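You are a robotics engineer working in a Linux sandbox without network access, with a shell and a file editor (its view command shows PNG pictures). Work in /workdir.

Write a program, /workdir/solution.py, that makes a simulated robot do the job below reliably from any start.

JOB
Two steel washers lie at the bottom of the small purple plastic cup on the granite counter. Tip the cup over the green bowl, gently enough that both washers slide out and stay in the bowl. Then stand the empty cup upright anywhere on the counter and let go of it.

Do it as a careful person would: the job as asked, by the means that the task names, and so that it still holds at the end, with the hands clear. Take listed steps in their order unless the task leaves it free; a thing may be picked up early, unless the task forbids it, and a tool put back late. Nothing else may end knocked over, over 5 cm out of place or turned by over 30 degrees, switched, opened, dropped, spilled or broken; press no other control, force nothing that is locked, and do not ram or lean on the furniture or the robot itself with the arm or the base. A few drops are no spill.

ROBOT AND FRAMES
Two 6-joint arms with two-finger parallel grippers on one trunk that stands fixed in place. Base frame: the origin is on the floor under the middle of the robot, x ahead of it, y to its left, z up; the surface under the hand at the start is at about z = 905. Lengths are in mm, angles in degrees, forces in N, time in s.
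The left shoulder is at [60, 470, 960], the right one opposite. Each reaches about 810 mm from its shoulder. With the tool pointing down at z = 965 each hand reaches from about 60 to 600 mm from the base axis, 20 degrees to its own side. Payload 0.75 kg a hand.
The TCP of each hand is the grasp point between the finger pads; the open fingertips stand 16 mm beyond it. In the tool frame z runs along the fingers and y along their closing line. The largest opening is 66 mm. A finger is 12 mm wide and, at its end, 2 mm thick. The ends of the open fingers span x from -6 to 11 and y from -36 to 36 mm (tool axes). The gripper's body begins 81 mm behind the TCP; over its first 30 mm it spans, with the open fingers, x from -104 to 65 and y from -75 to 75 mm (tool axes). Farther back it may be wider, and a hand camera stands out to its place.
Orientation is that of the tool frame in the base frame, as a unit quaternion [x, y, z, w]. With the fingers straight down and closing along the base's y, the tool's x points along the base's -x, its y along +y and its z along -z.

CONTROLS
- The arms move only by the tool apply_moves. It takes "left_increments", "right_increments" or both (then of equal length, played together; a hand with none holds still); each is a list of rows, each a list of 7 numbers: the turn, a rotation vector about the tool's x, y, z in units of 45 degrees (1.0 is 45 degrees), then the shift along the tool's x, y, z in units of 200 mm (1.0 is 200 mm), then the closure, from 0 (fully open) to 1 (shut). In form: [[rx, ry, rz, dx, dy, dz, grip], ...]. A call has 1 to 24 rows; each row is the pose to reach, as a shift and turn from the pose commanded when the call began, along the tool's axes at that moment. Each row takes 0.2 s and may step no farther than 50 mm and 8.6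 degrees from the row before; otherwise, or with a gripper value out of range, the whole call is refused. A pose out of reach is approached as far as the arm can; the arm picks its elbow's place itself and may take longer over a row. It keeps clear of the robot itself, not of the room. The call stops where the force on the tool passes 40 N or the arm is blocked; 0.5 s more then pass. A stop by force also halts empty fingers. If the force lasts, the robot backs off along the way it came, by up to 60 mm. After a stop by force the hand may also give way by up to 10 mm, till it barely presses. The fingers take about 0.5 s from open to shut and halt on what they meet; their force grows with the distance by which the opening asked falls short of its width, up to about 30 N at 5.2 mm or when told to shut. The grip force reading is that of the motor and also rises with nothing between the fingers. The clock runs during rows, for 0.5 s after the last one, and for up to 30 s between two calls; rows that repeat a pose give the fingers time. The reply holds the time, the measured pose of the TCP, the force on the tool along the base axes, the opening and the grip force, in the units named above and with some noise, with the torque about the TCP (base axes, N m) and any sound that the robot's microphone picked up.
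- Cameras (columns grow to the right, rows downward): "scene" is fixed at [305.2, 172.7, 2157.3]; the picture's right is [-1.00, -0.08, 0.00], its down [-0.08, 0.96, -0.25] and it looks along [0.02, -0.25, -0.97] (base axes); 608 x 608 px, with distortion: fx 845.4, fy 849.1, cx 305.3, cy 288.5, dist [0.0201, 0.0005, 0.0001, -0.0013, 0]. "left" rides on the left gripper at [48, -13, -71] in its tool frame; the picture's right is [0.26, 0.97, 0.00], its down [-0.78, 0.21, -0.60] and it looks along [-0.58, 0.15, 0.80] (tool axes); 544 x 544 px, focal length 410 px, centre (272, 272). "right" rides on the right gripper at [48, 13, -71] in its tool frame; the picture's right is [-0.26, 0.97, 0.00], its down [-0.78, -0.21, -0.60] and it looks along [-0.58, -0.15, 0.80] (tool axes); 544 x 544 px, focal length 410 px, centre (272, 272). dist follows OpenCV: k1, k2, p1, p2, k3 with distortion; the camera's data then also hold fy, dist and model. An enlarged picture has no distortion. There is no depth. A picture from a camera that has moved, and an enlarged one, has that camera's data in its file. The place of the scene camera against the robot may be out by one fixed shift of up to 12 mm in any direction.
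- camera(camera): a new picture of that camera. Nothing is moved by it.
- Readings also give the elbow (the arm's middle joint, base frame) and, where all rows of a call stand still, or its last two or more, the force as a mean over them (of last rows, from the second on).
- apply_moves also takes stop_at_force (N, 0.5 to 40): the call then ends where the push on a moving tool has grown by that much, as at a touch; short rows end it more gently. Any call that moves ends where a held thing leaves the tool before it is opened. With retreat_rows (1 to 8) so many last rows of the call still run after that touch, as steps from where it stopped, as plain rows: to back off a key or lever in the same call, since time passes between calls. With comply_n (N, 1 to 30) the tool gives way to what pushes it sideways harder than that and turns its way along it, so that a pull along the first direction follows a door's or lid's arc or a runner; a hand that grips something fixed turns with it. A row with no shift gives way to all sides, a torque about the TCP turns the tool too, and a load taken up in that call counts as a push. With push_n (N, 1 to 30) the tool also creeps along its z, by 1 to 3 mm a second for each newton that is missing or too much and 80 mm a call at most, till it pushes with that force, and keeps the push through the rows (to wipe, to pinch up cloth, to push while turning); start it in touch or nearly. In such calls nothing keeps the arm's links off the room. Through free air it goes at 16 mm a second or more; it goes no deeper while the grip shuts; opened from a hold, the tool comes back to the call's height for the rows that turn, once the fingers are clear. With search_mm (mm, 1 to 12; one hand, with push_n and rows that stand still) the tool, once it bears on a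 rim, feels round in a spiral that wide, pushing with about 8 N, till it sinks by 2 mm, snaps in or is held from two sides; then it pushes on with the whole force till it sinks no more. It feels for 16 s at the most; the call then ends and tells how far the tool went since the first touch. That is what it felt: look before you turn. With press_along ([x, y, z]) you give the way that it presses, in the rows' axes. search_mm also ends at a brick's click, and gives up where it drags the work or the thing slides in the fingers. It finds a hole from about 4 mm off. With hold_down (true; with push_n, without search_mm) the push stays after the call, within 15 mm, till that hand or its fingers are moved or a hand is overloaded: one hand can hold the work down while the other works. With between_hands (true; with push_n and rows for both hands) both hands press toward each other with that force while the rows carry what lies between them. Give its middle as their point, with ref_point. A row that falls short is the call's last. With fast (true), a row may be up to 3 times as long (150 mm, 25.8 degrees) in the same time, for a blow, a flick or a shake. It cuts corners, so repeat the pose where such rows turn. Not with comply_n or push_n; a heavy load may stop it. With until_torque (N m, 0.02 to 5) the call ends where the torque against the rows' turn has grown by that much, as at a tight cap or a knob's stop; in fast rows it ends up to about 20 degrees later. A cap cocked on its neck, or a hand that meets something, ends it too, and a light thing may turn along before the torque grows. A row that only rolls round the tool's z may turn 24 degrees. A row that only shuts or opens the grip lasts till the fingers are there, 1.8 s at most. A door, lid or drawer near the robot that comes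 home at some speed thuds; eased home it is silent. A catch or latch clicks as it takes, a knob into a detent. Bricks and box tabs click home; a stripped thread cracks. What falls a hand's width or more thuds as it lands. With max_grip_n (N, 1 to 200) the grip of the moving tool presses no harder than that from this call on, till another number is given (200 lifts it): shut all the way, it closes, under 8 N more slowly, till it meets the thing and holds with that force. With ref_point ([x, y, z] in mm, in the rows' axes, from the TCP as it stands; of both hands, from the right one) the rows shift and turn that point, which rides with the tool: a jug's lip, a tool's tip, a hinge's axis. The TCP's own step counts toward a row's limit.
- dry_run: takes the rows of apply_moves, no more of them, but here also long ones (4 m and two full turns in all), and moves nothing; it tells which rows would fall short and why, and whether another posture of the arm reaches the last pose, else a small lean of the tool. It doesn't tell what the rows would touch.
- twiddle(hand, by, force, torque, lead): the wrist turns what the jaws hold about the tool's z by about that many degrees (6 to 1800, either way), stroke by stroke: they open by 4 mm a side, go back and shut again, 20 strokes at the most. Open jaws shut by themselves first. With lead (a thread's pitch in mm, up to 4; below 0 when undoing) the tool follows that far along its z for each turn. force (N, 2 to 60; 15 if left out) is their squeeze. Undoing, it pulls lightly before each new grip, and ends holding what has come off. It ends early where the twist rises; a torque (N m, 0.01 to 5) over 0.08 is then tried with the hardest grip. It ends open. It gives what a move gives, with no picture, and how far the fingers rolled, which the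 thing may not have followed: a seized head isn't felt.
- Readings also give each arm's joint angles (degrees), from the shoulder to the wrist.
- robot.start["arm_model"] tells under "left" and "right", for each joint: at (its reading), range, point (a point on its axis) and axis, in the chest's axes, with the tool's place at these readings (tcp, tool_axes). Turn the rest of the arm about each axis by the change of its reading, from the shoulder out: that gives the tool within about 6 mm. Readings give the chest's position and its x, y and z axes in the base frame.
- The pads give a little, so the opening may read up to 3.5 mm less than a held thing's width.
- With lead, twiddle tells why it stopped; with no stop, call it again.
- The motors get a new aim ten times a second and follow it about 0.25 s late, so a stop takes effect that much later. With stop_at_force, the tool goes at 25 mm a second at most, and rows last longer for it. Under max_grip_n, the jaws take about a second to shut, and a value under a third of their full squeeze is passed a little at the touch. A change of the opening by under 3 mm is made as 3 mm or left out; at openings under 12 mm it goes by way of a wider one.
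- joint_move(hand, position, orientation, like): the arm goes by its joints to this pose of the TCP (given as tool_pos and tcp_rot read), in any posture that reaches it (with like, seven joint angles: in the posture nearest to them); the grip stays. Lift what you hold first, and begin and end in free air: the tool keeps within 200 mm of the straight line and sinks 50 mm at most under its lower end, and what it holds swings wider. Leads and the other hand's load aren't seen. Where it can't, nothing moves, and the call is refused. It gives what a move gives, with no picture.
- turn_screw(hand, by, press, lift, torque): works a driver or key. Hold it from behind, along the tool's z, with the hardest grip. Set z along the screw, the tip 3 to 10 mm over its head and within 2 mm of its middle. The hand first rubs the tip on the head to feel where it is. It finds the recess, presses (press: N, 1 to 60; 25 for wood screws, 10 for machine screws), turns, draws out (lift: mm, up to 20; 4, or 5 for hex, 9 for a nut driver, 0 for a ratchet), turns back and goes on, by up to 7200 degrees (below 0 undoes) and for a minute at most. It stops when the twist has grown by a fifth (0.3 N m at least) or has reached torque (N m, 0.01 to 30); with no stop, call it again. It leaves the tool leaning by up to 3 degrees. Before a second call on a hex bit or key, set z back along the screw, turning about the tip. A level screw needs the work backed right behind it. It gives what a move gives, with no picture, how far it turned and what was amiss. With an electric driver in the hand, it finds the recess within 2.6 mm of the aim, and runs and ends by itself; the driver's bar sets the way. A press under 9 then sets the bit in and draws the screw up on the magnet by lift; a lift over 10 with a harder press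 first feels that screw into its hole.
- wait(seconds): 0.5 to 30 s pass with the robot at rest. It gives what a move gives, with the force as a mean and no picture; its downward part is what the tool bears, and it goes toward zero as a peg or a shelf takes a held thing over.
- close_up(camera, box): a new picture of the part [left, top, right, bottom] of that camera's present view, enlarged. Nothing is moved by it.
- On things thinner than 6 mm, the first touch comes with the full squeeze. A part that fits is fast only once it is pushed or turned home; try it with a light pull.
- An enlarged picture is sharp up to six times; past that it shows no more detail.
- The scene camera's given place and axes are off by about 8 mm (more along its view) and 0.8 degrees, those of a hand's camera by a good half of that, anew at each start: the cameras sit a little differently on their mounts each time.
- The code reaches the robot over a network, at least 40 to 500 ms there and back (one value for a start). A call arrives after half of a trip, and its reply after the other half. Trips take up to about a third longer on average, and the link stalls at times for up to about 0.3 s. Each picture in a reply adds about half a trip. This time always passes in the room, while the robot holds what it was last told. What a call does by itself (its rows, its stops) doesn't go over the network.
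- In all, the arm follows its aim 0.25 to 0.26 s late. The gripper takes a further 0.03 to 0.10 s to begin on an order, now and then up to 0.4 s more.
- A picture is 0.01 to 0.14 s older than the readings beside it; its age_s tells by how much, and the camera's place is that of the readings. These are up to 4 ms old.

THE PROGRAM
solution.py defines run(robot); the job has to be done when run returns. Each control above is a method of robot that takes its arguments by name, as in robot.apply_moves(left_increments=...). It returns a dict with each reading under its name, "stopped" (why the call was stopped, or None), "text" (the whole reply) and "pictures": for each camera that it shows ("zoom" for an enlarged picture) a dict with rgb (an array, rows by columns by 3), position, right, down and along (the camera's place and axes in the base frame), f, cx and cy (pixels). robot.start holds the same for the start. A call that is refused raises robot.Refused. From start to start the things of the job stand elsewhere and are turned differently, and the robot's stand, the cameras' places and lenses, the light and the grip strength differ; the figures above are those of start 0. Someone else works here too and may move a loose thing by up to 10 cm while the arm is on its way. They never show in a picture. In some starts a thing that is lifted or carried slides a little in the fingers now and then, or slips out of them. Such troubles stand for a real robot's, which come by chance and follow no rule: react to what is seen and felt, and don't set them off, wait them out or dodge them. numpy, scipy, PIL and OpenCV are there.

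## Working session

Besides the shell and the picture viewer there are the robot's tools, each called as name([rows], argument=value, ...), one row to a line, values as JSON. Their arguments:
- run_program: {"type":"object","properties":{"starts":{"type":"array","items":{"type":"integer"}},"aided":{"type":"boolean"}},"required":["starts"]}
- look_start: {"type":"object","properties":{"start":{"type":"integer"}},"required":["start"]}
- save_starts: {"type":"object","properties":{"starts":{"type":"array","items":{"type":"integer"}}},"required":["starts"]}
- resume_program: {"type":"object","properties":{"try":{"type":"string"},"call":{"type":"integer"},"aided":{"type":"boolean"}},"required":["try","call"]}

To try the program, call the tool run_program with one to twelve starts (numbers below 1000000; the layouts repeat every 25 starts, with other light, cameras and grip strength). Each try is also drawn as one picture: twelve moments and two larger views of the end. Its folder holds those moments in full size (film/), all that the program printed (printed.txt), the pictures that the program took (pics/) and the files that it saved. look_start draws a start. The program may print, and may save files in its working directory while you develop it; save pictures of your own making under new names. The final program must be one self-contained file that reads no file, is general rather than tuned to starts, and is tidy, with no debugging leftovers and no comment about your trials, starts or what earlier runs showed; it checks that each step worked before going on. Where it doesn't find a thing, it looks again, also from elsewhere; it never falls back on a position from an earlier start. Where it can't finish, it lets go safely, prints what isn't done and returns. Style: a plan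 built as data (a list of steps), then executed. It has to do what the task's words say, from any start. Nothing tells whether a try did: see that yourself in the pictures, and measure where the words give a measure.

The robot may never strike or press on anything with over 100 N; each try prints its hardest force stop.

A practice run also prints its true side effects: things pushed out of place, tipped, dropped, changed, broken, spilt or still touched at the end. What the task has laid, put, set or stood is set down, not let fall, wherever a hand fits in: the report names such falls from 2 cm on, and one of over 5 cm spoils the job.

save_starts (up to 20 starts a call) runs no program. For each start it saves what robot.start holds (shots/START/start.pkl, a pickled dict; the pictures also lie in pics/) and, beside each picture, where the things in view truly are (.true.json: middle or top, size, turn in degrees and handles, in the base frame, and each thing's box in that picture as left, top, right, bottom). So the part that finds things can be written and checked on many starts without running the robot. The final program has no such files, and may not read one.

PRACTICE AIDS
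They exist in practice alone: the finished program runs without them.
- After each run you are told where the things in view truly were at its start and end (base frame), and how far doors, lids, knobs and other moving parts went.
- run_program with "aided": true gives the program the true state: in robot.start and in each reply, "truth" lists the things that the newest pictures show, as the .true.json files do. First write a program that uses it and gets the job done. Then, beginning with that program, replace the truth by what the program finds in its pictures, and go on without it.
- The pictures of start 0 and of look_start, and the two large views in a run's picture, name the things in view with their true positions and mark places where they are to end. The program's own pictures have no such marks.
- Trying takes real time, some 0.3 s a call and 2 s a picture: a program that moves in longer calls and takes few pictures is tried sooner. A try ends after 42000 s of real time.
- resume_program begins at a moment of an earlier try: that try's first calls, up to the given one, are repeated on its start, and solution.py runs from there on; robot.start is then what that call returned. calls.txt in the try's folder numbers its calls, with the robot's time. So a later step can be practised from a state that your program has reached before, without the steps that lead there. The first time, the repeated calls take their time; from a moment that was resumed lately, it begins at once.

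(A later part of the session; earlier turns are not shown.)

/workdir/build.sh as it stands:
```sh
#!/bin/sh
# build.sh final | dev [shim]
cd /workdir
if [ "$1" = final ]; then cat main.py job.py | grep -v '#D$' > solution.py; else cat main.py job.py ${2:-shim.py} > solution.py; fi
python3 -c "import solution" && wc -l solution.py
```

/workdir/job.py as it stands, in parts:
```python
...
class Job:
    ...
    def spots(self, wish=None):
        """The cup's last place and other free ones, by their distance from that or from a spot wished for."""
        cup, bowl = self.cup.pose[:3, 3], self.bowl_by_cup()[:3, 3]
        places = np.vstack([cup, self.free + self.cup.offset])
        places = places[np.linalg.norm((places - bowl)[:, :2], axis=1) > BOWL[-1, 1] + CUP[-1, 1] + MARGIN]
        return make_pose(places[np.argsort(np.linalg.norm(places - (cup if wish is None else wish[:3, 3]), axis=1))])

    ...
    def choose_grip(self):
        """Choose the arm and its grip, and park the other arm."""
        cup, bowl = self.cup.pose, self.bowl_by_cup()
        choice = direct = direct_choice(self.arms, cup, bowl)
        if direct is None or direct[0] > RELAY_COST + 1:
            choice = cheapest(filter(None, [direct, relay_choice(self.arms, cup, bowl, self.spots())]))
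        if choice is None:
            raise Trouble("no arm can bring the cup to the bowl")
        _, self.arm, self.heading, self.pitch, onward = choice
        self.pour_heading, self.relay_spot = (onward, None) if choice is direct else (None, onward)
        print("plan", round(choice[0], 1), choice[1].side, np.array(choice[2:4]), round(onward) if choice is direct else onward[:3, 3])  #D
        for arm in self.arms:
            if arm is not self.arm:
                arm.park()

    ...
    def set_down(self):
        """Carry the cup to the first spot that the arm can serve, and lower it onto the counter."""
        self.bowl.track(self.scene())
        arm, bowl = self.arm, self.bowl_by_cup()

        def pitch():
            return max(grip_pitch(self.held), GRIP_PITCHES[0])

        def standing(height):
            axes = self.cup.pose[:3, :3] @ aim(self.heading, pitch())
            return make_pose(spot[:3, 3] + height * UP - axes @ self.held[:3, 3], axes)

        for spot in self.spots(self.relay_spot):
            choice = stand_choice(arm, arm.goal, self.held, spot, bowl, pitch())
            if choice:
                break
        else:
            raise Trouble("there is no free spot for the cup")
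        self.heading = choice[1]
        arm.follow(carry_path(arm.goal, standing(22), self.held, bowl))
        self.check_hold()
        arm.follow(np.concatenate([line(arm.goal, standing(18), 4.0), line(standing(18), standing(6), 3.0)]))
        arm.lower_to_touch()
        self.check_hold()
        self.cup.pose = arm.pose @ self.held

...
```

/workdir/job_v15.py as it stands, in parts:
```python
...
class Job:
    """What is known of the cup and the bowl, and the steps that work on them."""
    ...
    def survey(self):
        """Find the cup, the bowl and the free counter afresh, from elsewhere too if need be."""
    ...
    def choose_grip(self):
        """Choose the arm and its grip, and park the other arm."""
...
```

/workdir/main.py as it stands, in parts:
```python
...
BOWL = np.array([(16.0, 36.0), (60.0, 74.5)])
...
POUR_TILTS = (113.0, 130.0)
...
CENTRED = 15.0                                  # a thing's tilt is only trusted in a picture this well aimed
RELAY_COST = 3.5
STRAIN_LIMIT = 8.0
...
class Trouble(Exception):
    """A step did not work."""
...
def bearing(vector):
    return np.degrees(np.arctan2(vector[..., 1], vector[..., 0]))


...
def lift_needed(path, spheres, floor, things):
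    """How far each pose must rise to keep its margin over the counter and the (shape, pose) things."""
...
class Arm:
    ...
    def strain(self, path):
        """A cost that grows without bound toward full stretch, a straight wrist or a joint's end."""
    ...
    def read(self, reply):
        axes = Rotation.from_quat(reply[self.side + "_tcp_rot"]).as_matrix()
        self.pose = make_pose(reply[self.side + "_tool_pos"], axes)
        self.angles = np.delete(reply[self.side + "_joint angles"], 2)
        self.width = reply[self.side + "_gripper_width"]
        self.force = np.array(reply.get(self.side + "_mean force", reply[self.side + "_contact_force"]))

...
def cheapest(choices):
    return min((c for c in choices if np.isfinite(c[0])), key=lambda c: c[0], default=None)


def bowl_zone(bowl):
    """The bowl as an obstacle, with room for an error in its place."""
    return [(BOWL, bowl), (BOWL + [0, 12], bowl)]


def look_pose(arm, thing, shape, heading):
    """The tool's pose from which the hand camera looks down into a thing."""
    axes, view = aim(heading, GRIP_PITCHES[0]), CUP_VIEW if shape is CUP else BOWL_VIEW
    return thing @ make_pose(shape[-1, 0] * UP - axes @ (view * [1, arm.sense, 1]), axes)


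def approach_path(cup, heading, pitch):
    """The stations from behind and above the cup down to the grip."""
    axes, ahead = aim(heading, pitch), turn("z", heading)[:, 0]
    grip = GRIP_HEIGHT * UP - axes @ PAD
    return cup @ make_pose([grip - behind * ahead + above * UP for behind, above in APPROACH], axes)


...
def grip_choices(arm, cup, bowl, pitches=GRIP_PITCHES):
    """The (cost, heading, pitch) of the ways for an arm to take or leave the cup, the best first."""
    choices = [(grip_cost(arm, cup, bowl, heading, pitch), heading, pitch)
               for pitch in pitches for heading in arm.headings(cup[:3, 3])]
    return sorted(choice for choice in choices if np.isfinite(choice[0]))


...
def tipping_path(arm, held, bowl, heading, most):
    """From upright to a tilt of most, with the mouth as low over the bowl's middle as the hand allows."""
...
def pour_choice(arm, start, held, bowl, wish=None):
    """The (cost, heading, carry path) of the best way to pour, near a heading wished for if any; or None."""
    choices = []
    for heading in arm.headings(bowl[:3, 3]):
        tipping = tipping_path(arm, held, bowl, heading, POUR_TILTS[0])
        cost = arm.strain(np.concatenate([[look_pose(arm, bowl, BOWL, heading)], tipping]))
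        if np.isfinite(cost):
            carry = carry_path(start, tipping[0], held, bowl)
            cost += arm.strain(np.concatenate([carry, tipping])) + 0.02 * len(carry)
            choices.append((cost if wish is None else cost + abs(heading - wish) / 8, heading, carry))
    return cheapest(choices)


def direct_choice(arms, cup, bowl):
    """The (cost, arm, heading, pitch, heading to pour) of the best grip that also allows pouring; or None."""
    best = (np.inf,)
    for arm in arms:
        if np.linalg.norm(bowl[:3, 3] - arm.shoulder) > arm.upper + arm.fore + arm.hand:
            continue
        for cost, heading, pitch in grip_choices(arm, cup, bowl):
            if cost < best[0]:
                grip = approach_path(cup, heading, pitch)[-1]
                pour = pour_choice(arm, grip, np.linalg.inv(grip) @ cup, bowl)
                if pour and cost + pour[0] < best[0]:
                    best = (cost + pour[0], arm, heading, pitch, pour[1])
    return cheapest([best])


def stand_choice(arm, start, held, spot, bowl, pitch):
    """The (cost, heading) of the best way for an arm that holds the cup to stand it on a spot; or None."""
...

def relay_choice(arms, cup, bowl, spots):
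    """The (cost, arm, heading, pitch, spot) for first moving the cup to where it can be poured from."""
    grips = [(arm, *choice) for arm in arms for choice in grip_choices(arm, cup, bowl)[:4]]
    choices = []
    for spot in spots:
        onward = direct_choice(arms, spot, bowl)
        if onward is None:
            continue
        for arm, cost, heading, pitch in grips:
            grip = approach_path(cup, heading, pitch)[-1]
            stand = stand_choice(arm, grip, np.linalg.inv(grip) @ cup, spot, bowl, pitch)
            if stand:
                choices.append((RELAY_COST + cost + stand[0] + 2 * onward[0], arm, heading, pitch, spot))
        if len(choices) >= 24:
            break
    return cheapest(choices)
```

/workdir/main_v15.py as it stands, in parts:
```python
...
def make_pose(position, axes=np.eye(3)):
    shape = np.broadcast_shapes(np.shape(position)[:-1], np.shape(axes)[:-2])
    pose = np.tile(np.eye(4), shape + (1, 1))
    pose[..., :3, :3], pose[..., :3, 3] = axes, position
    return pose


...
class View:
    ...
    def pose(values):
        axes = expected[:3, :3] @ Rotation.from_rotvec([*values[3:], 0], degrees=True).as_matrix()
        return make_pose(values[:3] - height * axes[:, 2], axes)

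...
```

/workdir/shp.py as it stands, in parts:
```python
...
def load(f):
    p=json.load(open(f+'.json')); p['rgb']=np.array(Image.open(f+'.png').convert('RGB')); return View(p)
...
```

```bash
cd /workdir && python3 - <<'E'
m=open('main.py').read(); j=open('job.py').read()
def rep(s,a,b):
    assert s.count(a)==1,a
    return s.replace(a,b)
m=rep(m,'''        tipping = tipping_path(arm, held, bowl, heading, POUR_TILTS[0])
        cost = arm.strain(np.concatenate([[look_pose(arm, bowl, BOWL, heading)], tipping]))
        if np.isfinite(cost):
            carry''','''        cost = arm.strain(look_pose(arm, bowl, BOWL, heading)[None])
        if cost < STRAIN_LIMIT:
            tipping = tipping_path(arm, held, bowl, heading, POUR_TILTS[0])
            carry''')
m=rep(m,'''def direct_choice(arms, cup, bowl):
    """The (cost, arm, heading, pitch, heading to pour) of the best grip that also allows pouring; or None."""
    best = (np.inf,)
    for arm in arms:
        if np.linalg.norm(bowl[:3, 3] - arm.shoulder) > arm.upper + arm.fore + arm.hand:
            continue
        for cost, heading, pitch in grip_choices(arm, cup, bowl):
            if cost < best[0]:
                grip = approach_path(cup, heading, pitch)[-1]
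                pour = pour_choice(arm, grip, np.linalg.inv(grip) @ cup, bowl)
                if pour and cost + pour[0] < best[0]:
                    best = (cost + pour[0], arm, heading, pitch, pour[1])
    return cheapest([best])
''','''def grip_on(cup, heading, pitch):
    """The tool's pose at a grip, and the cup's pose in the tool frame."""
    tool = approach_path(cup, heading, pitch)[-1]
    return tool, np.linalg.inv(tool) @ cup


def direct_choice(arms, cup, bowl, bound=np.inf):
    """The (cost, arm, heading, pitch, heading to pour) of the best grip that allows pouring; None if over bound."""
    best = None
    for arm in arms:
        for cost, heading, pitch in grip_choices(arm, cup, bowl)[:6]:
            pour = cost < bound and pour_choice(arm, *grip_on(cup, heading, pitch), bowl)
            if pour and cost + pour[0] < bound:
                bound = cost + pour[0]
                best = (bound, arm, heading, pitch, pour[1])
    return best
''')
i=m.index('def relay_choice')
m=m[:i]+'''def relay_choice(arms, cup, bowl, spots, bound):
    """The (cost, arm, heading, pitch, spot) for first moving the cup to a better spot; None if over bound."""
    grips = [(arm, *choice) for arm in arms for choice in grip_choices(arm, cup, bowl)[:4]]
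    best = None
    for spot in spots:
        base = RELAY_COST + np.linalg.norm((spot - cup)[:3, 3]) / 100
        onward = grips and base < bound and direct_choice(arms, spot, bowl, (bound - base) / 2)
        for arm, cost, heading, pitch in grips if onward else []:
            stand = stand_choice(arm, *grip_on(cup, heading, pitch), spot, bowl, pitch)
            if stand and base + cost + stand[0] + 2 * onward[0] < bound:
                bound = base + cost + stand[0] + 2 * onward[0]
                best = (bound, arm, heading, pitch, spot)
    return best
'''
m=rep(m,"RELAY_COST = 3.5","RELAY_COST = 2.5")
j=rep(j,'''        choice = direct = direct_choice(self.arms, cup, bowl)
        if direct is None or direct[0] > RELAY_COST + 1:
            choice = cheapest(filter(None, [direct, relay_choice(self.arms, cup, bowl, self.spots())]))
        if choice is None:
''','''        direct = direct_choice(self.arms, cup, bowl)
        choice = relay_choice(self.arms, cup, bowl, self.spots(), direct[0] if direct else np.inf) or direct
        if choice is None:
''')
open('main.py','w').write(m); open('job.py','w').write(j)
E
./build.sh dev && python3 t3.py > t3_new.txt; paste -d'\n' t3_old.txt t3_new.txt | cut -c1-230 | awk -F'|' '{split($2,a," "); if (a[2]>1.9) print}'
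```

```text
1000 solution.py
0 [365. 148.] [ 447. -162. ] | plan 4.0 right [44. 33.] -4 | lookcup s26 b46 r31 | appr s60 b31 r29 | lookbowl s165 b59 r67 | carry s55 b32 r30 | tip s160 b49 r56 |  1.3
0 [365. 148.] [ 447. -162. ] | plan 4.4 left [-102.   33.] [345.  43.] | lookcup s169 b72 r54 | appr s183 b63 r48 |  3.1
2 [463. 141.] [ 451. -109. ] | plan 6.1 left [ 3. 33.] -44 | lookcup s137 b57 r59 | appr s166 b49 r52 | lookbowl s30 b43 r16 | carry s42 b34 r23 | tip s31 b32 r23 |  5.4
2 [463. 141.] [ 451. -109. ] | plan 6.4 left [ 3. 33.] -44 | lookcup s137 b57 r59 | appr s166 b49 r52 | lookbowl s30 b43 r16 | carry s42 b34 r23 | tip s31 b32 r23 |  7.3
4 [461. 200.] [ 496. -110. ] | plan 5.8 left [-89.  33.] [441.  60.] | lookcup s137 b71 r55 | appr s152 b63 r50 |  18.1
4 [461. 200.] [ 496. -110. ] | plan 5.4 left [-89.  33.] [406.  25.] | lookcup s137 b71 r55 | appr s152 b63 r50 |  4.2
5 [550.  83.] [486. -63.] | plan 4.5 left [-68.  33.] -71 | lookcup s69 b48 r44 | appr s106 b37 r39 | lookbowl s24 b50 r33 | carry s49 b38 r35 | tip s36 b35 r27 |  0.7
5 [550.  83.] [486. -63.] | plan 4.3 left [-68.  33.] -63 | lookcup s69 b48 r44 | appr s106 b37 r39 | lookbowl s35 b43 r22 | carry s57 b32 r26 | tip s46 b29 r26 |  3.3
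7 [494.  46.] [ 422. -136. ] | plan 3.1 right [20. 33.] 1 | lookcup s24 b54 r30 | appr s58 b41 r29 | lookbowl s167 b59 r67 | carry s53 b42 r29 | tip s161 b49 r56 |  1.2
7 [494.  46.] [ 422. -136. ] | plan 4.1 right [20. 33.] 1 | lookcup s24 b54 r30 | appr s58 b41 r29 | lookbowl s167 b59 r67 | carry s53 b42 r29 | tip s161 b49 r56 |  2.3
10 [537.  83.] [ 537. -107. ] | plan 4.9 left [-9. 33.] [447.  38.] | lookcup s78 b47 r46 | appr s115 b37 r41 |  10.0
10 [537.  83.] [ 537. -107. ] | plan 5.1 left [-9. 33.] [412.   3.] | lookcup s78 b47 r46 | appr s115 b37 r41 |  6.5
12 [405. 126.] [ 389. -117. ] | plan 2.5 left [10. 33.] -41 | lookcup s133 b71 r55 | appr s149 b63 r50 | lookbowl s48 b43 r33 | carry s57 b39 r38 | tip s44 b34 r29 |  0.8
12 [405. 126.] [ 389. -117. ] | plan 2.5 left [10. 33.] -41 | lookcup s133 b71 r55 | appr s149 b63 r50 | lookbowl s48 b43 r33 | carry s57 b39 r38 | tip s44 b34 r29 |  0.6
15 [550. 130.] [ 500. -102. ] | plan 6.5 left [ 7. 33.] [445.  64.] | lookcup s70 b60 r44 | appr s102 b50 r39 |  11.3
15 [550. 130.] [ 500. -102. ] | plan 5.3 left [ 7. 33.] [375.  29.] | lookcup s70 b60 r44 | appr s102 b50 r39 |  5.3
17 [501. -59.] [ 424. -177. ] | plan 7.8 right [55. 52.] 109 | lookcup s111 b29 r31 | appr s96 b40 r17 | lookbowl s83 b91 r35 | carry s79 b41 r17 | tip s95 b79 r41 |  4.0
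17 [501. -59.] [ 424. -177. ] | plan 7.6 right [55. 52.] 109 | lookcup s111 b29 r31 | appr s96 b40 r17 | lookbowl s83 b91 r35 | carry s79 b41 r17 | tip s95 b79 r41 |  12.6
25 [353. 123.] [ 429. -185. ] | plan 2.2 right [34. 33.] -32 | lookcup s36 b52 r34 | appr s70 b40 r32 | lookbowl s118 b89 r37 | carry s65 b40 r32 | tip s109 b77 r41 |  0.6
27 [450. 132.] [ 438. -122. ] | plan 6.1 left [-83.  33.] [453.  55.] | lookcup s140 b57 r60 | appr s169 b49 r53 |  4.6
27 [450. 132.] [ 438. -122. ] | plan 6.4 left [ 1. 33.] [453.  55.] | lookcup s140 b57 r60 | appr s169 b49 r53 |  5.1
29 [444. 196.] [ 483. -117. ] | plan 5.6 left [-90.  33.] [389.  89.] | lookcup s146 b71 r55 | appr s161 b63 r49 |  15.6
29 [444. 196.] [ 483. -117. ] | plan 5.1 left [-105.   33.] [389.  19.] | lookcup s108 b86 r40 | appr s109 b77 r35 |  4.4
30 [555.  81.] [493. -68.] | plan 5.5 left [-68.  33.] -63 | lookcup s65 b48 r42 | appr s101 b38 r38 | lookbowl s27 b45 r21 | carry s49 b33 r24 | tip s38 b30 r24 |  4.2
30 [555.  81.] [493. -68.] | plan 5.8 left [-68.  33.] -63 | lookcup s65 b48 r42 | appr s101 b38 r38 | lookbowl s27 b45 r21 | carry s49 b33 r24 | tip s38 b30 r24 |  6.5
31 [371. 116.] [503. -75.] | plan 2.0 right [32. 33.] 0 | lookcup s34 b52 r34 | appr s68 b40 r31 | lookbowl s83 b60 r50 | carry s63 b41 r32 | tip s71 b52 r37 |  1.1
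31 [371. 116.] [503. -75.] | plan 2.3 right [32. 33.] 0 | lookcup s34 b52 r34 | appr s68 b40 r31 | lookbowl s83 b60 r50 | carry s63 b41 r32 | tip s71 b52 r37 |  0.6
32 [497.  57.] [ 425. -124. ] | plan 4.7 right [20. 33.] 1 | lookcup s15 b57 r26 | appr s48 b42 r26 | lookbowl s158 b59 r67 | carry s43 b43 r27 | tip s153 b49 r54 |  3.8
32 [497.  57.] [ 425. -124. ] | plan 6.3 left [-1. 33.] -46 | lookcup s66 b60 r43 | appr s98 b50 r38 | lookbowl s31 b42 r16 | carry s43 b35 r23 | tip s31 b32 r23 |  6.2
35 [551.  89.] [ 549. -101. ] | plan 5.7 left [-8. 33.] [459.  44.] | lookcup s72 b48 r44 | appr s109 b37 r40 |  9.6
35 [551.  89.] [ 549. -101. ] | plan 5.2 left [-8. 33.] [424.   9.] | lookcup s72 b48 r44 | appr s109 b37 r40 |  6.5
37 [405. 123.] [ 390. -125. ] | plan 3.3 left [10. 33.] -41 | lookcup s132 b71 r55 | appr s148 b63 r50 | lookbowl s41 b45 r32 | carry s50 b40 r36 | tip s37 b35 r27 |  0.8
37 [405. 123.] [ 390. -125. ] | plan 3.4 left [10. 33.] -41 | lookcup s132 b71 r55 | appr s148 b63 r50 | lookbowl s41 b45 r32 | carry s50 b40 r36 | tip s37 b35 r27 |  1.2
1002 [440. 139.] [ 428. -112. ] | plan 4.4 left [14. 33.] -38 | lookcup s120 b71 r55 | appr s136 b63 r49 | lookbowl s34 b46 r30 | carry s43 b41 r34 | tip s30 b36 r25 |  0.9
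1002 [440. 139.] [ 428. -112. ] | plan 4.6 left [ 1. 33.] -46 | lookcup s150 b57 r62 | appr s179 b49 r55 | lookbowl s39 b40 r17 | carry s52 b32 r25 | tip s40 b30 r25 |  4.7
1004 [457. 196.] [ 496. -112. ] | plan 5.3 left [-90.  33.] [437.  57.] | lookcup s138 b71 r55 | appr s153 b63 r50 |  15.1
1004 [457. 196.] [ 496. -112. ] | plan 5.1 left [-90.  33.] [402.  22.] | lookcup s138 b71 r55 | appr s153 b63 r50 |  4.3
1005 [540.  83.] [477. -66.] | plan 4.1 left [-69.  33.] -72 | lookcup s76 b47 r45 | appr s113 b37 r41 | lookbowl s26 b50 r33 | carry s51 b38 r36 | tip s38 b35 r28 |  0.8
1005 [540.  83.] [477. -66.] | plan 3.9 left [-69.  33.] -64 | lookcup s76 b47 r45 | appr s113 b37 r41 | lookbowl s37 b42 r23 | carry s60 b31 r26 | tip s49 b28 r26 |  1.9
1010 [552.  88.] [ 554. -102. ] | plan 5.8 left [-8. 33.] [462.  43.] | lookcup s71 b48 r44 | appr s108 b37 r39 |  7.3
1010 [552.  88.] [ 554. -102. ] | plan 5.3 left [-8. 33.] [427.   8.] | lookcup s71 b48 r44 | appr s108 b37 r39 |  5.7
1015 [550. 141.] [499. -89.] | plan 8.4 left [ 8. 33.] -40 | lookcup s76 b59 r45 | appr s107 b50 r40 | lookbowl s19 b46 r14 | carry s30 b36 r21 | tip s18 b35 r21 |  4.9
1015 [550. 141.] [499. -89.] | plan 5.4 left [ 8. 33.] [374.  41.] | lookcup s76 b59 r45 | appr s107 b50 r40 |  6.5
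1017 [504. -48.] [ 423. -175. ] | plan 5.2 right [64. 52.] 81 | lookcup s95 b37 r45 | appr s82 b45 r29 | lookbowl s157 b63 r63 | carry s75 b46 r29 | tip s143 b52 r55 |  3.2
1017 [504. -48.] [ 423. -175. ] | plan 5.3 right [64. 52.] 81 | lookcup s95 b37 r45 | appr s82 b45 r29 | lookbowl s157 b63 r63 | carry s75 b46 r29 | tip s143 b52 r55 |  2.0
1027 [439. 151.] [429. -99.] | plan 3.0 left [15. 33.] -37 | lookcup s127 b71 r55 | appr s143 b63 r50 | lookbowl s43 b44 r32 | carry s52 b39 r36 | tip s39 b35 r28 |  0.8
1027 [439. 151.] [429. -99.] | plan 3.1 left [15. 33.] -37 | lookcup s127 b71 r55 | appr s143 b63 r50 | lookbowl s43 b44 r32 | carry s52 b39 r36 | tip s39 b35 r28 |  0.7
1029 [438. 208.] [ 480. -103. ] | plan 8.3 left [20. 33.] -42 | lookcup s156 b71 r55 | appr s170 b63 r49 | lookbowl s19 b46 r14 | carry s31 b36 r21 | tip s19 b35 r21 |  5.3
1029 [438. 208.] [ 480. -103. ] | plan 5.1 left [-105.   33.] [383.  32.] | lookcup s118 b86 r40 | appr s118 b77 r35 |  5.3
1030 [535.  72.] [471. -76.] | plan 3.6 left [-10.  33.] -33 | lookcup s74 b47 r45 | appr s111 b37 r40 | lookbowl s39 b45 r31 | carry s48 b38 r35 | tip s34 b36 r27 |  0.7
1030 [535.  72.] [471. -76.] | plan 3.8 left [-10.  33.] -33 | lookcup s74 b47 r45 | appr s111 b37 r40 | lookbowl s39 b45 r31 | carry s48 b38 r35 | tip s34 b36 r27 |  1.9
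1035 [538.  86.] [ 540. -105. ] | plan 4.9 left [-9. 33.] [448.   6.] | lookcup s79 b47 r46 | appr s117 b37 r41 |  9.5
1035 [538.  86.] [ 540. -105. ] | plan 5.2 left [-9. 33.] [413.   6.] | lookcup s79 b47 r46 | appr s117 b37 r41 |  6.6
1040 [554. 155.] [500. -73.] | plan 6.2 left [ 9. 33.] -39 | lookcup s80 b59 r46 | appr s112 b50 r41 | lookbowl s29 b43 r16 | carry s41 b35 r23 | tip s30 b32 r23 |  4.7
1040 [554. 155.] [500. -73.] | plan 5.5 left [ 9. 33.] [375.  21.] | lookcup s80 b59 r46 | appr s112 b50 r41 |  7.4
1042 [459. -59.] [ 385. -179. ] | plan 5.8 left [-83.  33.] [400.   1.] | lookcup s35 b52 r34 | appr s70 b40 r32 |  3.7
1042 [459. -59.] [ 385. -179. ] | plan 5.9 left [-83.  33.] [400.   1.] | lookcup s35 b52 r34 | appr s70 b40 r32 |  3.8
1052 [456. 150.] [444. -98.] | plan 4.0 left [16. 33.] -36 | lookcup s115 b71 r54 | appr s132 b63 r48 | lookbowl s37 b45 r31 | carry s45 b40 r35 | tip s32 b36 r26 |  0.8
1052 [456. 150.] [444. -98.] | plan 4.2 left [16. 33.] -36 | lookcup s115 b71 r54 | appr s132 b63 r48 | lookbowl s37 b45 r31 | carry s45 b40 r35 | tip s32 b36 r26 |  2.8
1054 [444. 211.] [ 481. -102. ] | plan 8.3 left [ 8. 33.] -42 | lookcup s184 b58 r68 | appr s211 b50 r61 | lookbowl s20 b45 r14 | carry s31 b35 r21 | tip s19 b35 r21 |  5.1
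1054 [444. 211.] [ 481. -102. ] | plan 5.3 left [-104.   33.] [389.  35.] | lookcup s115 b86 r40 | appr s116 b77 r35 |  4.6
1060 [531.  84.] [ 533. -105. ] | plan 4.8 left [-9. 33.] [441.  40.] | lookcup s83 b47 r47 | appr s121 b37 r42 |  8.8
1060 [531.  84.] [ 533. -105. ] | plan 5.1 left [-9. 33.] [406.   5.] | lookcup s83 b47 r47 | appr s121 b37 r42 |  5.3
1065 [556. 130.] [ 507. -102. ] | plan 7.1 left [ 8. 33.] [452.  64.] | lookcup s66 b60 r43 | appr s99 b50 r39 |  15.2
1065 [556. 130.] [ 507. -102. ] | plan 5.4 left [ 8. 33.] [382.  29.] | lookcup s66 b60 r43 | appr s99 b50 r39 |  4.6
1067 [480. -79.] [ 404. -201. ] | plan 5.4 right [63. 52.] 80 | lookcup s128 b34 r50 | appr s117 b41 r32 | lookbowl s181 b64 r62 | carry s104 b42 r31 | tip s170 b52 r53 |  3.2
1067 [480. -79.] [ 404. -201. ] | plan 5.5 right [63. 52.] 80 | lookcup s128 b34 r50 | appr s117 b41 r32 | lookbowl s181 b64 r62 | carry s104 b42 r31 | tip s170 b52 r53 |  3.2
1079 [447. 182.] [ 483. -132. ] | plan 6.4 left [-92.  33.] [427.  75.] | lookcup s137 b71 r55 | appr s153 b63 r50 |  9.4
1079 [447. 182.] [ 483. -132. ] | plan 5.1 left [-92.  33.] [392.   5.] | lookcup s137 b71 r55 | appr s153 b63 r50 |  4.9
1085 [525.  84.] [ 529. -108. ] | plan 4.4 left [-10.  33.] [435.   3.] | lookcup s87 b46 r48 | appr s125 b37 r43 |  7.4
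1085 [525.  84.] [ 529. -108. ] | plan 5.0 left [ 2. 33.] [435.   3.] | lookcup s63 b60 r42 | appr s96 b51 r38 |  4.5
1090 [545. 154.] [491. -77.] | plan 5.9 left [ 9. 33.] -40 | lookcup s86 b59 r48 | appr s118 b50 r42 | lookbowl s32 b42 r16 | carry s44 b34 r23 | tip s32 b31 r23 |  4.0
1090 [545. 154.] [491. -77.] | plan 5.5 left [ 9. 33.] [401.  53.] | lookcup s86 b59 r48 | appr s118 b50 r42 |  8.8
```

```bash
cd /workdir && python3 - <<'E'
m=open('main.py').read(); j=open('job.py').read()
def rep(s,a,b):
    assert s.count(a)==1,a
    return s.replace(a,b)
m=rep(m,"grip_choices(arm, cup, bowl)[:6]:","grip_choices(arm, cup, bowl):")
m=rep(m,'''def relay_choice(''','''def spot_choice(arm, start, held, spots, bowl, pitch):
    """The (cost, spot, heading) for standing the held cup on the first spot, or near it if that is much easier."""
    best, bound = None, np.inf
    for spot in spots:
        detour = np.linalg.norm((spot - spots[0])[:3, 3]) / 12
        stand = detour < bound and stand_choice(arm, start, held, spot, bowl, pitch)
        if stand and detour + stand[0] < bound:
            bound = detour + stand[0]
            best = (bound, spot, stand[1])
    return best


def relay_choice(''')
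j=rep(j,'''        for spot in self.spots(self.relay_spot):
            choice = stand_choice(arm, arm.goal, self.held, spot, bowl, pitch())
            if choice:
                break
        else:
            raise Trouble("there is no free spot for the cup")
        self.heading = choice[1]
''','''        choice = spot_choice(arm, arm.goal, self.held, self.spots(self.relay_spot), bowl, pitch())
        if choice is None:
            raise Trouble("there is no free spot for the cup")
        _, spot, self.heading = choice
        print("spot", choice[0], spot[:3, 3], self.heading)  #D
''')
j=rep(j,"Carry the cup to the first spot that the arm can serve, and lower it onto the counter.","Carry the cup to a free spot and lower it onto the counter.")
open('main.py','w').write(m); open('job.py','w').write(j)
E
./build.sh dev && python3 t3.py > t3_new2.txt; diff <(sed 's/ [0-9.]*$//' t3_new.txt) <(sed 's/ [0-9.]*$//' t3_new2.txt); awk '{print $NF}' t3_new2.txt | sort -n | tail -5
```

```text
1010 solution.py
6.9
7.7
8.1
10.9
11.4
```

```bash
cd /workdir && cat main_v15.py job_v15.py > old15.py && cat > t4.py <<'E'
import pickle,time,sys,io,contextlib,json,numpy as np, importlib
from multiprocessing import Pool
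import old15, solution
np.set_printoptions(precision=0,suppress=True,linewidth=200)
class R:
    Refused=KeyError
    def __init__(s,st): s.start=st
    def camera(s,camera): return s.start
    def apply_moves(s,**k): raise KeyError('move')
def one(k):
    n=k%25; rng=np.random.default_rng(k); st=pickle.load(open(f'shots/{n}/start.pkl','rb')); out=[]
    T={t['name']:t for m in (n,n+25) if m<40 for c in ('left','right','scene') for t in json.load(open(f'shots/{m}/pics/000_{c}.true.json'))['things']}
    front=T['granite counter']['top'][0]-215 if 'granite counter' in T else 265
    cup=np.array(T['toy cup']['centre']);bowl=np.array(T['cereal bowl']['centre'])
    while 1:
        a=rng.uniform(0,6.28); d=rng.uniform(40,100)*np.array([np.cos(a),np.sin(a),0]); w=rng.integers(2)
        c,b=cup+d*(w==0),bowl+d*(w==1)
        if np.linalg.norm((c-b)[:2])>115 and c[0]>front+35 and b[0]>front+50: break
    for M in (old15,solution):
        j=M.Job(R(st)); t=time.time(); buf=io.StringIO()
        with contextlib.redirect_stdout(buf):
            j.survey(); off=(cup-j.cup.pose[:3,3])*[1,1,0]
            j.cup.offset=j.bowl.offset=off
            j.cup.pose=M.make_pose([*c[:2],914]); j.bowl.pose=M.make_pose([*b[:2],914])
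            try: j.choose_grip()
            except M.Trouble as e: print('NONE')
        out.append(buf.getvalue().split('\n')[1]+f' {time.time()-t:.0f}s')
    return f"{n} {c[:2]} {b[:2]} front {front} | "+' | '.join(out)
if __name__=='__main__':
    for l in Pool(2).imap(one,range(150)): print(l,flush=True)
E
timeout 570 python3 t4.py > t4.txt; wc -l t4.txt; grep NONE t4.txt; awk -F'|' '{split($3,a," "); if (a[2]>7) print}' t4.txt
```

```text
42 t4.txt
5 [545.  90.] [473. -16.] front 315.0 | NONE 18s | NONE 0s
17 [528. -93.] [ 423. -176.] front 365.0 | NONE 35s | NONE 0s
7 [540. 115.] [ 427. -131.] front 365.0 | plan 7.0 left [ 5. 33.] -47 5s | plan 8.2 left [ 5. 33.] -47 14smultiprocessing.pool.RemoteTraceback: 
"""
Traceback (most recent call last):
  File "/workdir/t4.py", line 25, in one
    try: j.choose_grip()
         ~~~~~~~~~~~~~^^
  File "/workdir/old15.py", line 774, in choose_grip
    arm.park()
    ~~~~~~~~^^
  File "/workdir/old15.py", line 461, in park
    self.travel(self.rest)
    ~~~~~~~~~~~^^^^^^^^^^^
  File "/workdir/old15.py", line 457, in travel
    self.follow(shifted(path, np.outer(lift, UP))[1:])
    ~~~~~~~~~~~^^^^^^^^^^^^^^^^^^^^^^^^^^^^^^^^^^^^^^^
  File "/workdir/old15.py", line 437, in follow
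    self.send(self.poses(commands))
    ~~~~~~~~~^^^^^^^^^^^^^^^^^^^^^^
  File "/workdir/old15.py", line 416, in send
    reply = self.robot.apply_moves(**{self.side + "_increments": rows.tolist()}, **options)
  File "/workdir/t4.py", line 9, in apply_moves
    def apply_moves(s,**k): raise KeyError('move')
                            ^^^^^^^^^^^^^^^^^^^^^^
KeyError: 'move'
"""

The above exception was the direct cause of the following exception:

Traceback (most recent call last):
  File "/workdir/t4.py", line 30, in <module>
    for l in Pool(2).imap(one,range(150)): print(l,flush=True)
             ~~~~~~~~~~~~^^^^^^^^^^^^^^^^
KeyError: 'move'
```

```bash
cd /workdir && sed -i 's/^        j=M.Job(R(st)); t=time.time(); buf=io.StringIO()/        M.Arm.park=lambda s: None\n&/' t4.py && sed -i 's/for M in (old15,solution)/for M in (solution,)/' t4.py && nproc && timeout 560 python3 t4.py > t4.txt; wc -l t4.txt; grep NONE t4.txt; awk -F'|' '{split($2,a," "); if (a[2]>7) print}' t4.txt
```

```text
2
150 t4.txt
5 [545.  90.] [473. -16.] front 315.0 | NONE 0s
17 [528. -93.] [ 423. -176.] front 365.0 | NONE 0s
5 [590.  10.] [483. -58.] front 315.0 | NONE 0s
21 [512.   7.] [415. -71.] front 265 | NONE 0s
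17 [535. -87.] [ 423. -176.] front 365.0 | NONE 0s
7 [540. 115.] [ 427. -131.] front 365.0 | plan 8.2 left [ 5. 33.] -47 13s
17 [500. -52.] [ 508. -189.] front 365.0 | plan 7.6 left [-70.  33.] [437. -26. 914.] 11s
1 [555. -95.] [ 539. -238.] front 365.0 | plan 8.1 right [79. 52.] 68 8s
2 [450. 140.] [ 511. -109.] front 365.0 | plan 7.7 left [-95.  33.] [453.  30. 914.] 9s
7 [536. 107.] [ 427. -131.] front 365.0 | plan 8.2 left [ 5. 33.] -47 13s
10 [544.  90.] [612. -83.] front 265.0 | plan 9.4 left [-8. 33.] [454.  10. 914.] 19s
1 [558. -96.] [ 539. -238.] front 365.0 | plan 8.5 right [79. 52.] 68 8s
10 [608.  60.] [ 546. -102.] front 265.0 | plan 9.2 left [-17.  33.] [419.  10. 914.] 19s
19 [543. 140.] [537. -50.] front 315.0 | plan 8.5 left [ 8. 33.] -35 10s
7 [555. 121.] [ 427. -131.] front 365.0 | plan 8.4 left [ 7. 33.] -47 12s
```

```bash
cd /workdir && cat > t5.py <<'E'
import pickle,numpy as np,solution as M
from t4 import R
np.set_printoptions(precision=1,suppress=True,linewidth=200)
for n,c,b in [(5,(545,90),(473,-16)),(17,(528,-93),(423,-176)),(5,(590,10),(483,-58)),(21,(512,7),(415,-71)),(17,(535,-87),(423,-176)),(17,(500,-52),(423,-176))]:
    j=M.Job(R(pickle.load(open(f'shots/{n}/start.pkl','rb')))); cup=M.make_pose([*c,914]); bowl=M.make_pose([*b,914])
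    print(n,c,b)
    for a in j.arms:
        for p in (33,42,52,62,72):
            row=[]
            for o in (-85,-70,-55,-42,-30,-20,-12,0,12,20,30,42,55,70,85):
                h=M.bearing(cup[:3,3]-a.shoulder)+o
                ap=M.approach_path(cup,h,p); lk=M.look_pose(a,cup,M.CUP,h)[None]
                s=a.strain(ap); sl=a.strain(lk); l=M.lift_needed(ap,M.HAND,914,M.bowl_zone(bowl)).max()
                if s<12 and l<=0: row.append(f'{o}:{s:.1f}/{sl:.1f}')
            if row: print('  ',a.side,p,*row)
E
python3 t5.py
```

```text
5 (545, 90) (473, -16)
17 (528, -93) (423, -176)
   right 62 -12:1.7/0.8 12:1.7/0.8
   right 72 -12:4.7/0.8 12:4.7/0.8
5 (590, 10) (483, -58)
21 (512, 7) (415, -71)
17 (535, -87) (423, -176)
   right 62 -30:0.9/0.0 -20:0.9/0.2 -12:2.1/0.7 12:2.1/0.7 20:0.9/0.2 30:0.9/0.0
   right 72 -30:6.8/0.0 -20:5.0/0.2 -12:6.3/0.7 12:6.3/0.7 20:5.0/0.2 30:6.8/0.0
17 (500, -52) (423, -176)
   left 33 -42:3.5/inf -30:0.7/5.6 -20:0.8/2.0 -12:2.0/1.8
   left 42 -30:2.4/5.6 -20:1.1/2.0 -12:1.4/1.8
   left 52 -20:7.1/2.0 -12:5.5/1.8
   right 52 12:0.8/0.8 20:0.0/0.2
   right 62 -20:0.8/0.2 -12:1.9/0.8 12:1.9/0.8 20:0.8/0.2 30:0.8/0.0 42:2.5/0.2
   right 72 -20:4.1/0.2 -12:5.6/0.8 12:5.6/0.8 20:4.1/0.2 30:5.1/0.0
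```

run_program(starts=[202,203,250,252,254,255,257,260,262,265,267,292])

```text
start 202: the program ran to its end; ended at 90 s after 64 calls; force stops 0; side effects: none; picture: runs/018_start202/film.png
truly, at the start (base frame, mm): toy cup middle [450.0, 140.0, 957.0], turned -90.0 degrees; cereal bowl middle [438.0, -112.0, 944.0], turned -132.0 degrees; granite counter top [580.0, 0.0, 914.0], turned -90.0 degrees; dishwasher start button middle [376.0, -325.0, 835.0], slid to -0.0 (shut 0.0, open 3.0)
truly, at the end (base frame, mm): toy cup middle [451.0, 140.0, 957.0], turned -88.0 degrees; cereal bowl middle [438.0, -112.0, 944.0], turned -132.0 degrees; washer middle [432.0, -128.0, 931.0], turned -16.0 degrees; washer middle [440.0, -100.0, 931.0], turned -18.0 degrees; granite counter top [580.0, 0.0, 914.0], turned -90.0 degrees; dishwasher start button middle [376.0, -325.0, 835.0], slid to -0.0 (shut 0.0, open 3.0)
truly, parts that move: dishwasher start button slides from 0 (shut) to 3 (open) mm: -0 at the start, -0 to -0 on the way, -0 at the end; narrow cabinet drawer slides from 0 (shut) to 400 (open) mm: 0 at the start, 0 to 0 on the way, 0 at the end
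Done: both washers are in the bowl and the empty cup stands on the counter.

start 203: the program ran to its end; ended at 104 s after 60 calls; force stops 0; side effects: none; picture: runs/018_start203/film.png
truly, at the start (base frame, mm): toy cup middle [450.0, 132.0, 957.0], turned -90.0 degrees; cereal bowl middle [443.0, -60.0, 944.0], turned -169.0 degrees; washer middle [450.0, 132.0, 921.0], turned -90.0 degrees; granite counter top [530.0, -150.0, 914.0], turned -90.0 degrees; toaster cancel button middle [566.0, 649.0, 961.0], slid to -0.0 (shut 0.0, open 3.0); toaster dial middle [560.0, 719.0, 961.0], turned to 120.0 degrees (shut 0.0, open 240.0); toaster lever middle [655.0, 685.0, 1023.0], slid to -0.0 (shut 0.0, open 60.0)
truly, at the end (base frame, mm): toy cup middle [452.0, 133.0, 957.0], turned -95.0 degrees; cereal bowl middle [443.0, -60.0, 944.0], turned -169.0 degrees; washer middle [468.0, -63.0, 933.0], turned 123.0 degrees; washer middle [460.0, -57.0, 931.0], turned -171.0 degrees; granite counter top [530.0, -150.0, 914.0], turned -90.0 degrees
truly, parts that move: toaster cancel button slides from 0 (shut) to 3 (open) mm: -0 at the start, -0 to -0 on the way, -0 at the end; toaster dial turns from 0 (shut) to 240 (open) degrees: 120 at the start, 120 to 120 on the way, 120 at the end; toaster lever slides from 0 (shut) to 60 (open) mm: -0 at the start, -0 to -0 on the way, -0 at the end; narrow cabinet drawer slides from 0 (shut) to 400 (open) mm: 0 at the start, 0 to 0 on the way, 0 at the end
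Done: both washers are in the bowl and the empty cup stands on the counter.

start 250: the program ran to its end; ended at 95 s after 70 calls; force stops 0; side effects: none; picture: runs/018_start250/film.png
truly, at the start (base frame, mm): toy cup middle [354.0, 140.0, 957.0], turned -90.0 degrees; cereal bowl middle [432.0, -173.0, 944.0], turned 159.0 degrees; washer middle [354.0, 140.0, 921.0], turned -90.0 degrees; granite counter top [480.0, 0.0, 914.0], turned -90.0 degrees; toaster cancel button middle [516.0, 799.0, 961.0], slid to -0.0 (shut 0.0, open 3.0)
truly, at the end (base frame, mm): toy cup middle [353.0, 141.0, 957.0], turned -65.0 degrees; cereal bowl middle [432.0, -173.0, 944.0], turned 159.0 degrees; washer middle [420.0, -171.0, 931.0], turned 160.0 degrees; washer middle [415.0, -194.0, 931.0], turned 113.0 degrees; granite counter top [480.0, 0.0, 914.0], turned -90.0 degrees; toaster cancel button middle [516.0, 799.0, 961.0], slid to -0.0 (shut 0.0, open 3.0)
truly, parts that move: toaster cancel button slides from 0 (shut) to 3 (open) mm: -0 at the start, -0 to -0 on the way, -0 at the end
Done: both washers are in the bowl and the empty cup stands on the counter.

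start 252: the program ran to its end; ended at 95 s after 64 calls; force stops 0; side effects: none; picture: runs/018_start252/film.png
truly, at the start (base frame, mm): toy cup middle [450.0, 140.0, 957.0], turned -90.0 degrees; cereal bowl middle [438.0, -112.0, 944.0], turned -132.0 degrees; washer middle [450.0, 140.0, 921.0], turned -90.0 degrees; granite counter top [580.0, 0.0, 914.0], turned -90.0 degrees; dishwasher start button middle [376.0, -325.0, 835.0], slid to -0.0 (shut 0.0, open 3.0)
truly, at the end (base frame, mm): toy cup middle [451.0, 140.0, 957.0], turned -90.0 degrees; cereal bowl middle [438.0, -112.0, 944.0], turned -132.0 degrees; washer middle [417.0, -123.0, 931.0], turned 93.0 degrees; washer middle [441.0, -136.0, 931.0], turned 111.0 degrees; granite counter top [580.0, 0.0, 914.0], turned -90.0 degrees; dishwasher start button middle [376.0, -325.0, 835.0], slid to -0.0 (shut 0.0, open 3.0)
truly, parts that move: dishwasher start button slides from 0 (shut) to 3 (open) mm: -0 at the start, -0 to -0 on the way, -0 at the end; narrow cabinet drawer slides from 0 (shut) to 400 (open) mm: 0 at the start, 0 to 0 on the way, 0 at the end
Done: both washers are in the bowl and the empty cup stands on the counter.

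start 254: the program ran to its end; ended at 126 s after 92 calls; force stops 0; side effects: none; picture: runs/018_start254/film.png
truly, at the start (base frame, mm): toy cup middle [450.0, 197.0, 957.0], turned -90.0 degrees; cereal bowl middle [490.0, -118.0, 944.0], turned 162.0 degrees; washer middle [450.0, 197.0, 921.0], turned -90.0 degrees; granite counter top [530.0, -50.0, 914.0], turned -90.0 degrees
truly, at the end (base frame, mm): toy cup middle [394.0, 25.0, 957.0], turned -93.0 degrees; cereal bowl middle [490.0, -118.0, 944.0], turned 162.0 degrees; washer middle [463.0, -124.0, 931.0], turned 36.0 degrees; washer middle [463.0, -108.0, 932.0], turned 32.0 degrees; granite counter top [530.0, -50.0, 914.0], turned -90.0 degrees
truly, parts that move: narrow cabinet drawer slides from 0 (shut) to 400 (open) mm: 0 at the start, 0 to 0 on the way, 0 at the end
Done: both washers are in the bowl and the empty cup stands on the counter.

start 255: the program ran to its end; ended at 115 s after 64 calls; force stops 0; side effects: none; picture: runs/018_start255/film.png
truly, at the start (base frame, mm): toy cup middle [545.0, 90.0, 957.0], turned -90.0 degrees; cereal bowl middle [483.0, -58.0, 944.0], turned 9.0 degrees; washer middle [545.0, 90.0, 921.0], turned -90.0 degrees; granite counter top [530.0, -50.0, 914.0], turned -90.0 degrees
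truly, at the end (base frame, mm): toy cup middle [548.0, 90.0, 957.0], turned -91.0 degrees; cereal bowl middle [483.0, -58.0, 944.0], turned 9.0 degrees; washer middle [493.0, -63.0, 931.0], turned -10.0 degrees; washer middle [466.0, -49.0, 931.0], turned -32.0 degrees; granite counter top [530.0, -50.0, 914.0], turned -90.0 degrees
truly, parts that move: narrow cabinet drawer slides from 0 (shut) to 400 (open) mm: 0 at the start, 0 to 0 on the way, 0 at the end
Done: both washers are in the bowl and the empty cup stands on the counter.

start 257: the program ran to its end; ended at 95 s after 63 calls; force stops 0; side effects: none; picture: runs/018_start257/film.png
truly, at the start (base frame, mm): toy cup middle [500.0, 52.0, 957.0], turned -90.0 degrees; cereal bowl middle [427.0, -131.0, 944.0], turned -87.0 degrees; washer middle [500.0, 52.0, 921.0], turned -90.0 degrees; granite counter top [580.0, -50.0, 914.0], turned -90.0 degrees; dishwasher start button middle [376.0, -375.0, 835.0], slid to -0.0 (shut 0.0, open 3.0)
truly, at the end (base frame, mm): toy cup middle [505.0, 44.0, 957.0], turned -83.0 degrees; cereal bowl middle [427.0, -131.0, 944.0], turned -87.0 degrees; washer middle [431.0, -122.0, 932.0], turned -149.0 degrees; washer middle [412.0, -127.0, 931.0], turned -153.0 degrees; granite counter top [580.0, -50.0, 914.0], turned -90.0 degrees; dishwasher start button middle [376.0, -375.0, 835.0], slid to -0.0 (shut 0.0, open 3.0)
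truly, parts that move: dishwasher start button slides from 0 (shut) to 3 (open) mm: -0 at the start, -0 to -0 on the way, -0 at the end; narrow cabinet drawer slides from 0 (shut) to 400 (open) mm: 0 at the start, 0 to 0 on the way, 0 at the end
Done: both washers are in the bowl and the empty cup stands on the counter.

start 260: the program ran to its end; ended at 143 s after 100 calls; force stops 0; side effects: none; picture: runs/018_start260/film.png
truly, at the start (base frame, mm): toy cup middle [544.0, 90.0, 957.0], turned -90.0 degrees; cereal bowl middle [546.0, -102.0, 944.0], turned -2.0 degrees; washer middle [544.0, 90.0, 921.0], turned -90.0 degrees; granite counter top [480.0, -50.0, 914.0], turned -90.0 degrees
truly, at the end (base frame, mm): toy cup middle [384.0, 11.0, 957.0], turned -93.0 degrees; cereal bowl middle [546.0, -102.0, 944.0], turned -2.0 degrees; washer middle [574.0, -90.0, 931.0], turned -141.0 degrees; washer middle [550.0, -98.0, 931.0], turned 111.0 degrees; granite counter top [480.0, -50.0, 914.0], turned -90.0 degrees
Done: both washers are in the bowl and the empty cup stands on the counter.

start 262: the program ran to its end; ended at 100 s after 65 calls; force stops 0; side effects: none; picture: runs/018_start262/film.png
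truly, at the start (base frame, mm): toy cup middle [400.0, 119.0, 957.0], turned -90.0 degrees; cereal bowl middle [386.0, -130.0, 944.0], turned 116.0 degrees; washer middle [400.0, 119.0, 921.0], turned -90.0 degrees; granite counter top [480.0, 100.0, 914.0], turned -90.0 degrees; narrow cabinet drawer middle [481.0, 487.0, 775.0], slid to 0.0 (shut 0.0, open 400.0)
truly, at the end (base frame, mm): toy cup middle [402.0, 119.0, 957.0], turned -106.0 degrees; cereal bowl middle [386.0, -130.0, 944.0], turned 116.0 degrees; washer middle [379.0, -127.0, 933.0], turned 49.0 degrees; washer middle [377.0, -133.0, 931.0], turned 46.0 degrees; granite counter top [480.0, 100.0, 914.0], turned -90.0 degrees
truly, parts that move: narrow cabinet drawer slides from 0 (shut) to 400 (open) mm: 0 at the start, 0 to 0 on the way, 0 at the end
Done: both washers are in the bowl and the empty cup stands on the counter.

start 265: the program ran to its end; ended at 138 s after 97 calls; force stops 0; side effects: none; picture: runs/018_start265/film.png
truly, at the start (base frame, mm): toy cup middle [547.0, 140.0, 957.0], turned -90.0 degrees; cereal bowl middle [496.0, -90.0, 944.0], turned -84.0 degrees; washer middle [547.0, 140.0, 921.0], turned -90.0 degrees; granite counter top [480.0, 0.0, 914.0], turned -90.0 degrees; toaster cancel button middle [516.0, 799.0, 961.0], slid to -0.0 (shut 0.0, open 3.0)
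truly, at the end (base frame, mm): toy cup middle [370.0, 38.0, 957.0], turned -98.0 degrees; cereal bowl middle [496.0, -90.0, 944.0], turned -84.0 degrees; washer middle [468.0, -85.0, 931.0], turned -77.0 degrees; washer middle [488.0, -98.0, 931.0], turned 132.0 degrees; granite counter top [480.0, 0.0, 914.0], turned -90.0 degrees
truly, parts that move: toaster cancel button slides from 0 (shut) to 3 (open) mm: -0 at the start, -0 to -0 on the way, -0 at the end; garbage disposal switch turns from -24 (shut) to 24 (open) degrees: -24 at the start, -24 to -24 on the way, -24 at the end
Done: both washers are in the bowl and the empty cup stands on the counter.

start 267: the program ran to its end; ended at 98 s after 62 calls; force stops 0; side effects: none; picture: runs/018_start267/film.png
truly, at the start (base frame, mm): toy cup middle [500.0, -52.0, 957.0], turned -90.0 degrees; cereal bowl middle [423.0, -176.0, 944.0], turned -96.0 degrees; washer middle [500.0, -52.0, 921.0], turned -90.0 degrees; granite counter top [580.0, -50.0, 914.0], turned -90.0 degrees; dishwasher start button middle [376.0, -375.0, 835.0], slid to -0.0 (shut 0.0, open 3.0)
truly, at the end (base frame, mm): toy cup middle [498.0, -52.0, 957.0], turned -89.0 degrees; cereal bowl middle [423.0, -176.0, 944.0], turned -97.0 degrees; washer middle [413.0, -192.0, 933.0], turned -124.0 degrees; washer middle [409.0, -198.0, 931.0], turned -128.0 degrees; granite counter top [580.0, -50.0, 914.0], turned -90.0 degrees; dishwasher start button middle [376.0, -375.0, 835.0], slid to -0.0 (shut 0.0, open 3.0)
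truly, parts that move: dishwasher start button slides from 0 (shut) to 3 (open) mm: -0 at the start, -0 to -0 on the way, -0 at the end; narrow cabinet drawer slides from 0 (shut) to 400 (open) mm: 0 at the start, 0 to 0 on the way, 0 at the end
Done: both washers are in the bowl and the empty cup stands on the counter.

start 292: the program ran to its end; ended at 87 s after 65 calls; force stops 0; side effects: none; picture: runs/018_start292/film.png
truly, at the start (base frame, mm): toy cup middle [500.0, -52.0, 957.0], turned -90.0 degrees; cereal bowl middle [423.0, -176.0, 944.0], turned -96.0 degrees; granite counter top [580.0, -50.0, 914.0], turned -90.0 degrees; dishwasher start button middle [376.0, -375.0, 835.0], slid to -0.0 (shut 0.0, open 3.0)
truly, at the end (base frame, mm): toy cup middle [500.0, -54.0, 957.0], turned -87.0 degrees; cereal bowl middle [423.0, -176.0, 944.0], turned -97.0 degrees; washer middle [441.0, -171.0, 931.0], turned -166.0 degrees; washer middle [420.0, -205.0, 931.0], turned -136.0 degrees; granite counter top [580.0, -50.0, 914.0], turned -90.0 degrees; dishwasher start button middle [376.0, -375.0, 835.0], slid to -0.0 (shut 0.0, open 3.0)
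truly, parts that move: dishwasher start button slides from 0 (shut) to 3 (open) mm: -0 at the start, -0 to -0 on the way, -0 at the end; narrow cabinet drawer slides from 0 (shut) to 400 (open) mm: 0 at the start, 0 to 0 on the way, 0 at the end
Done: both washers are in the bowl and the empty cup stands on the counter.
```

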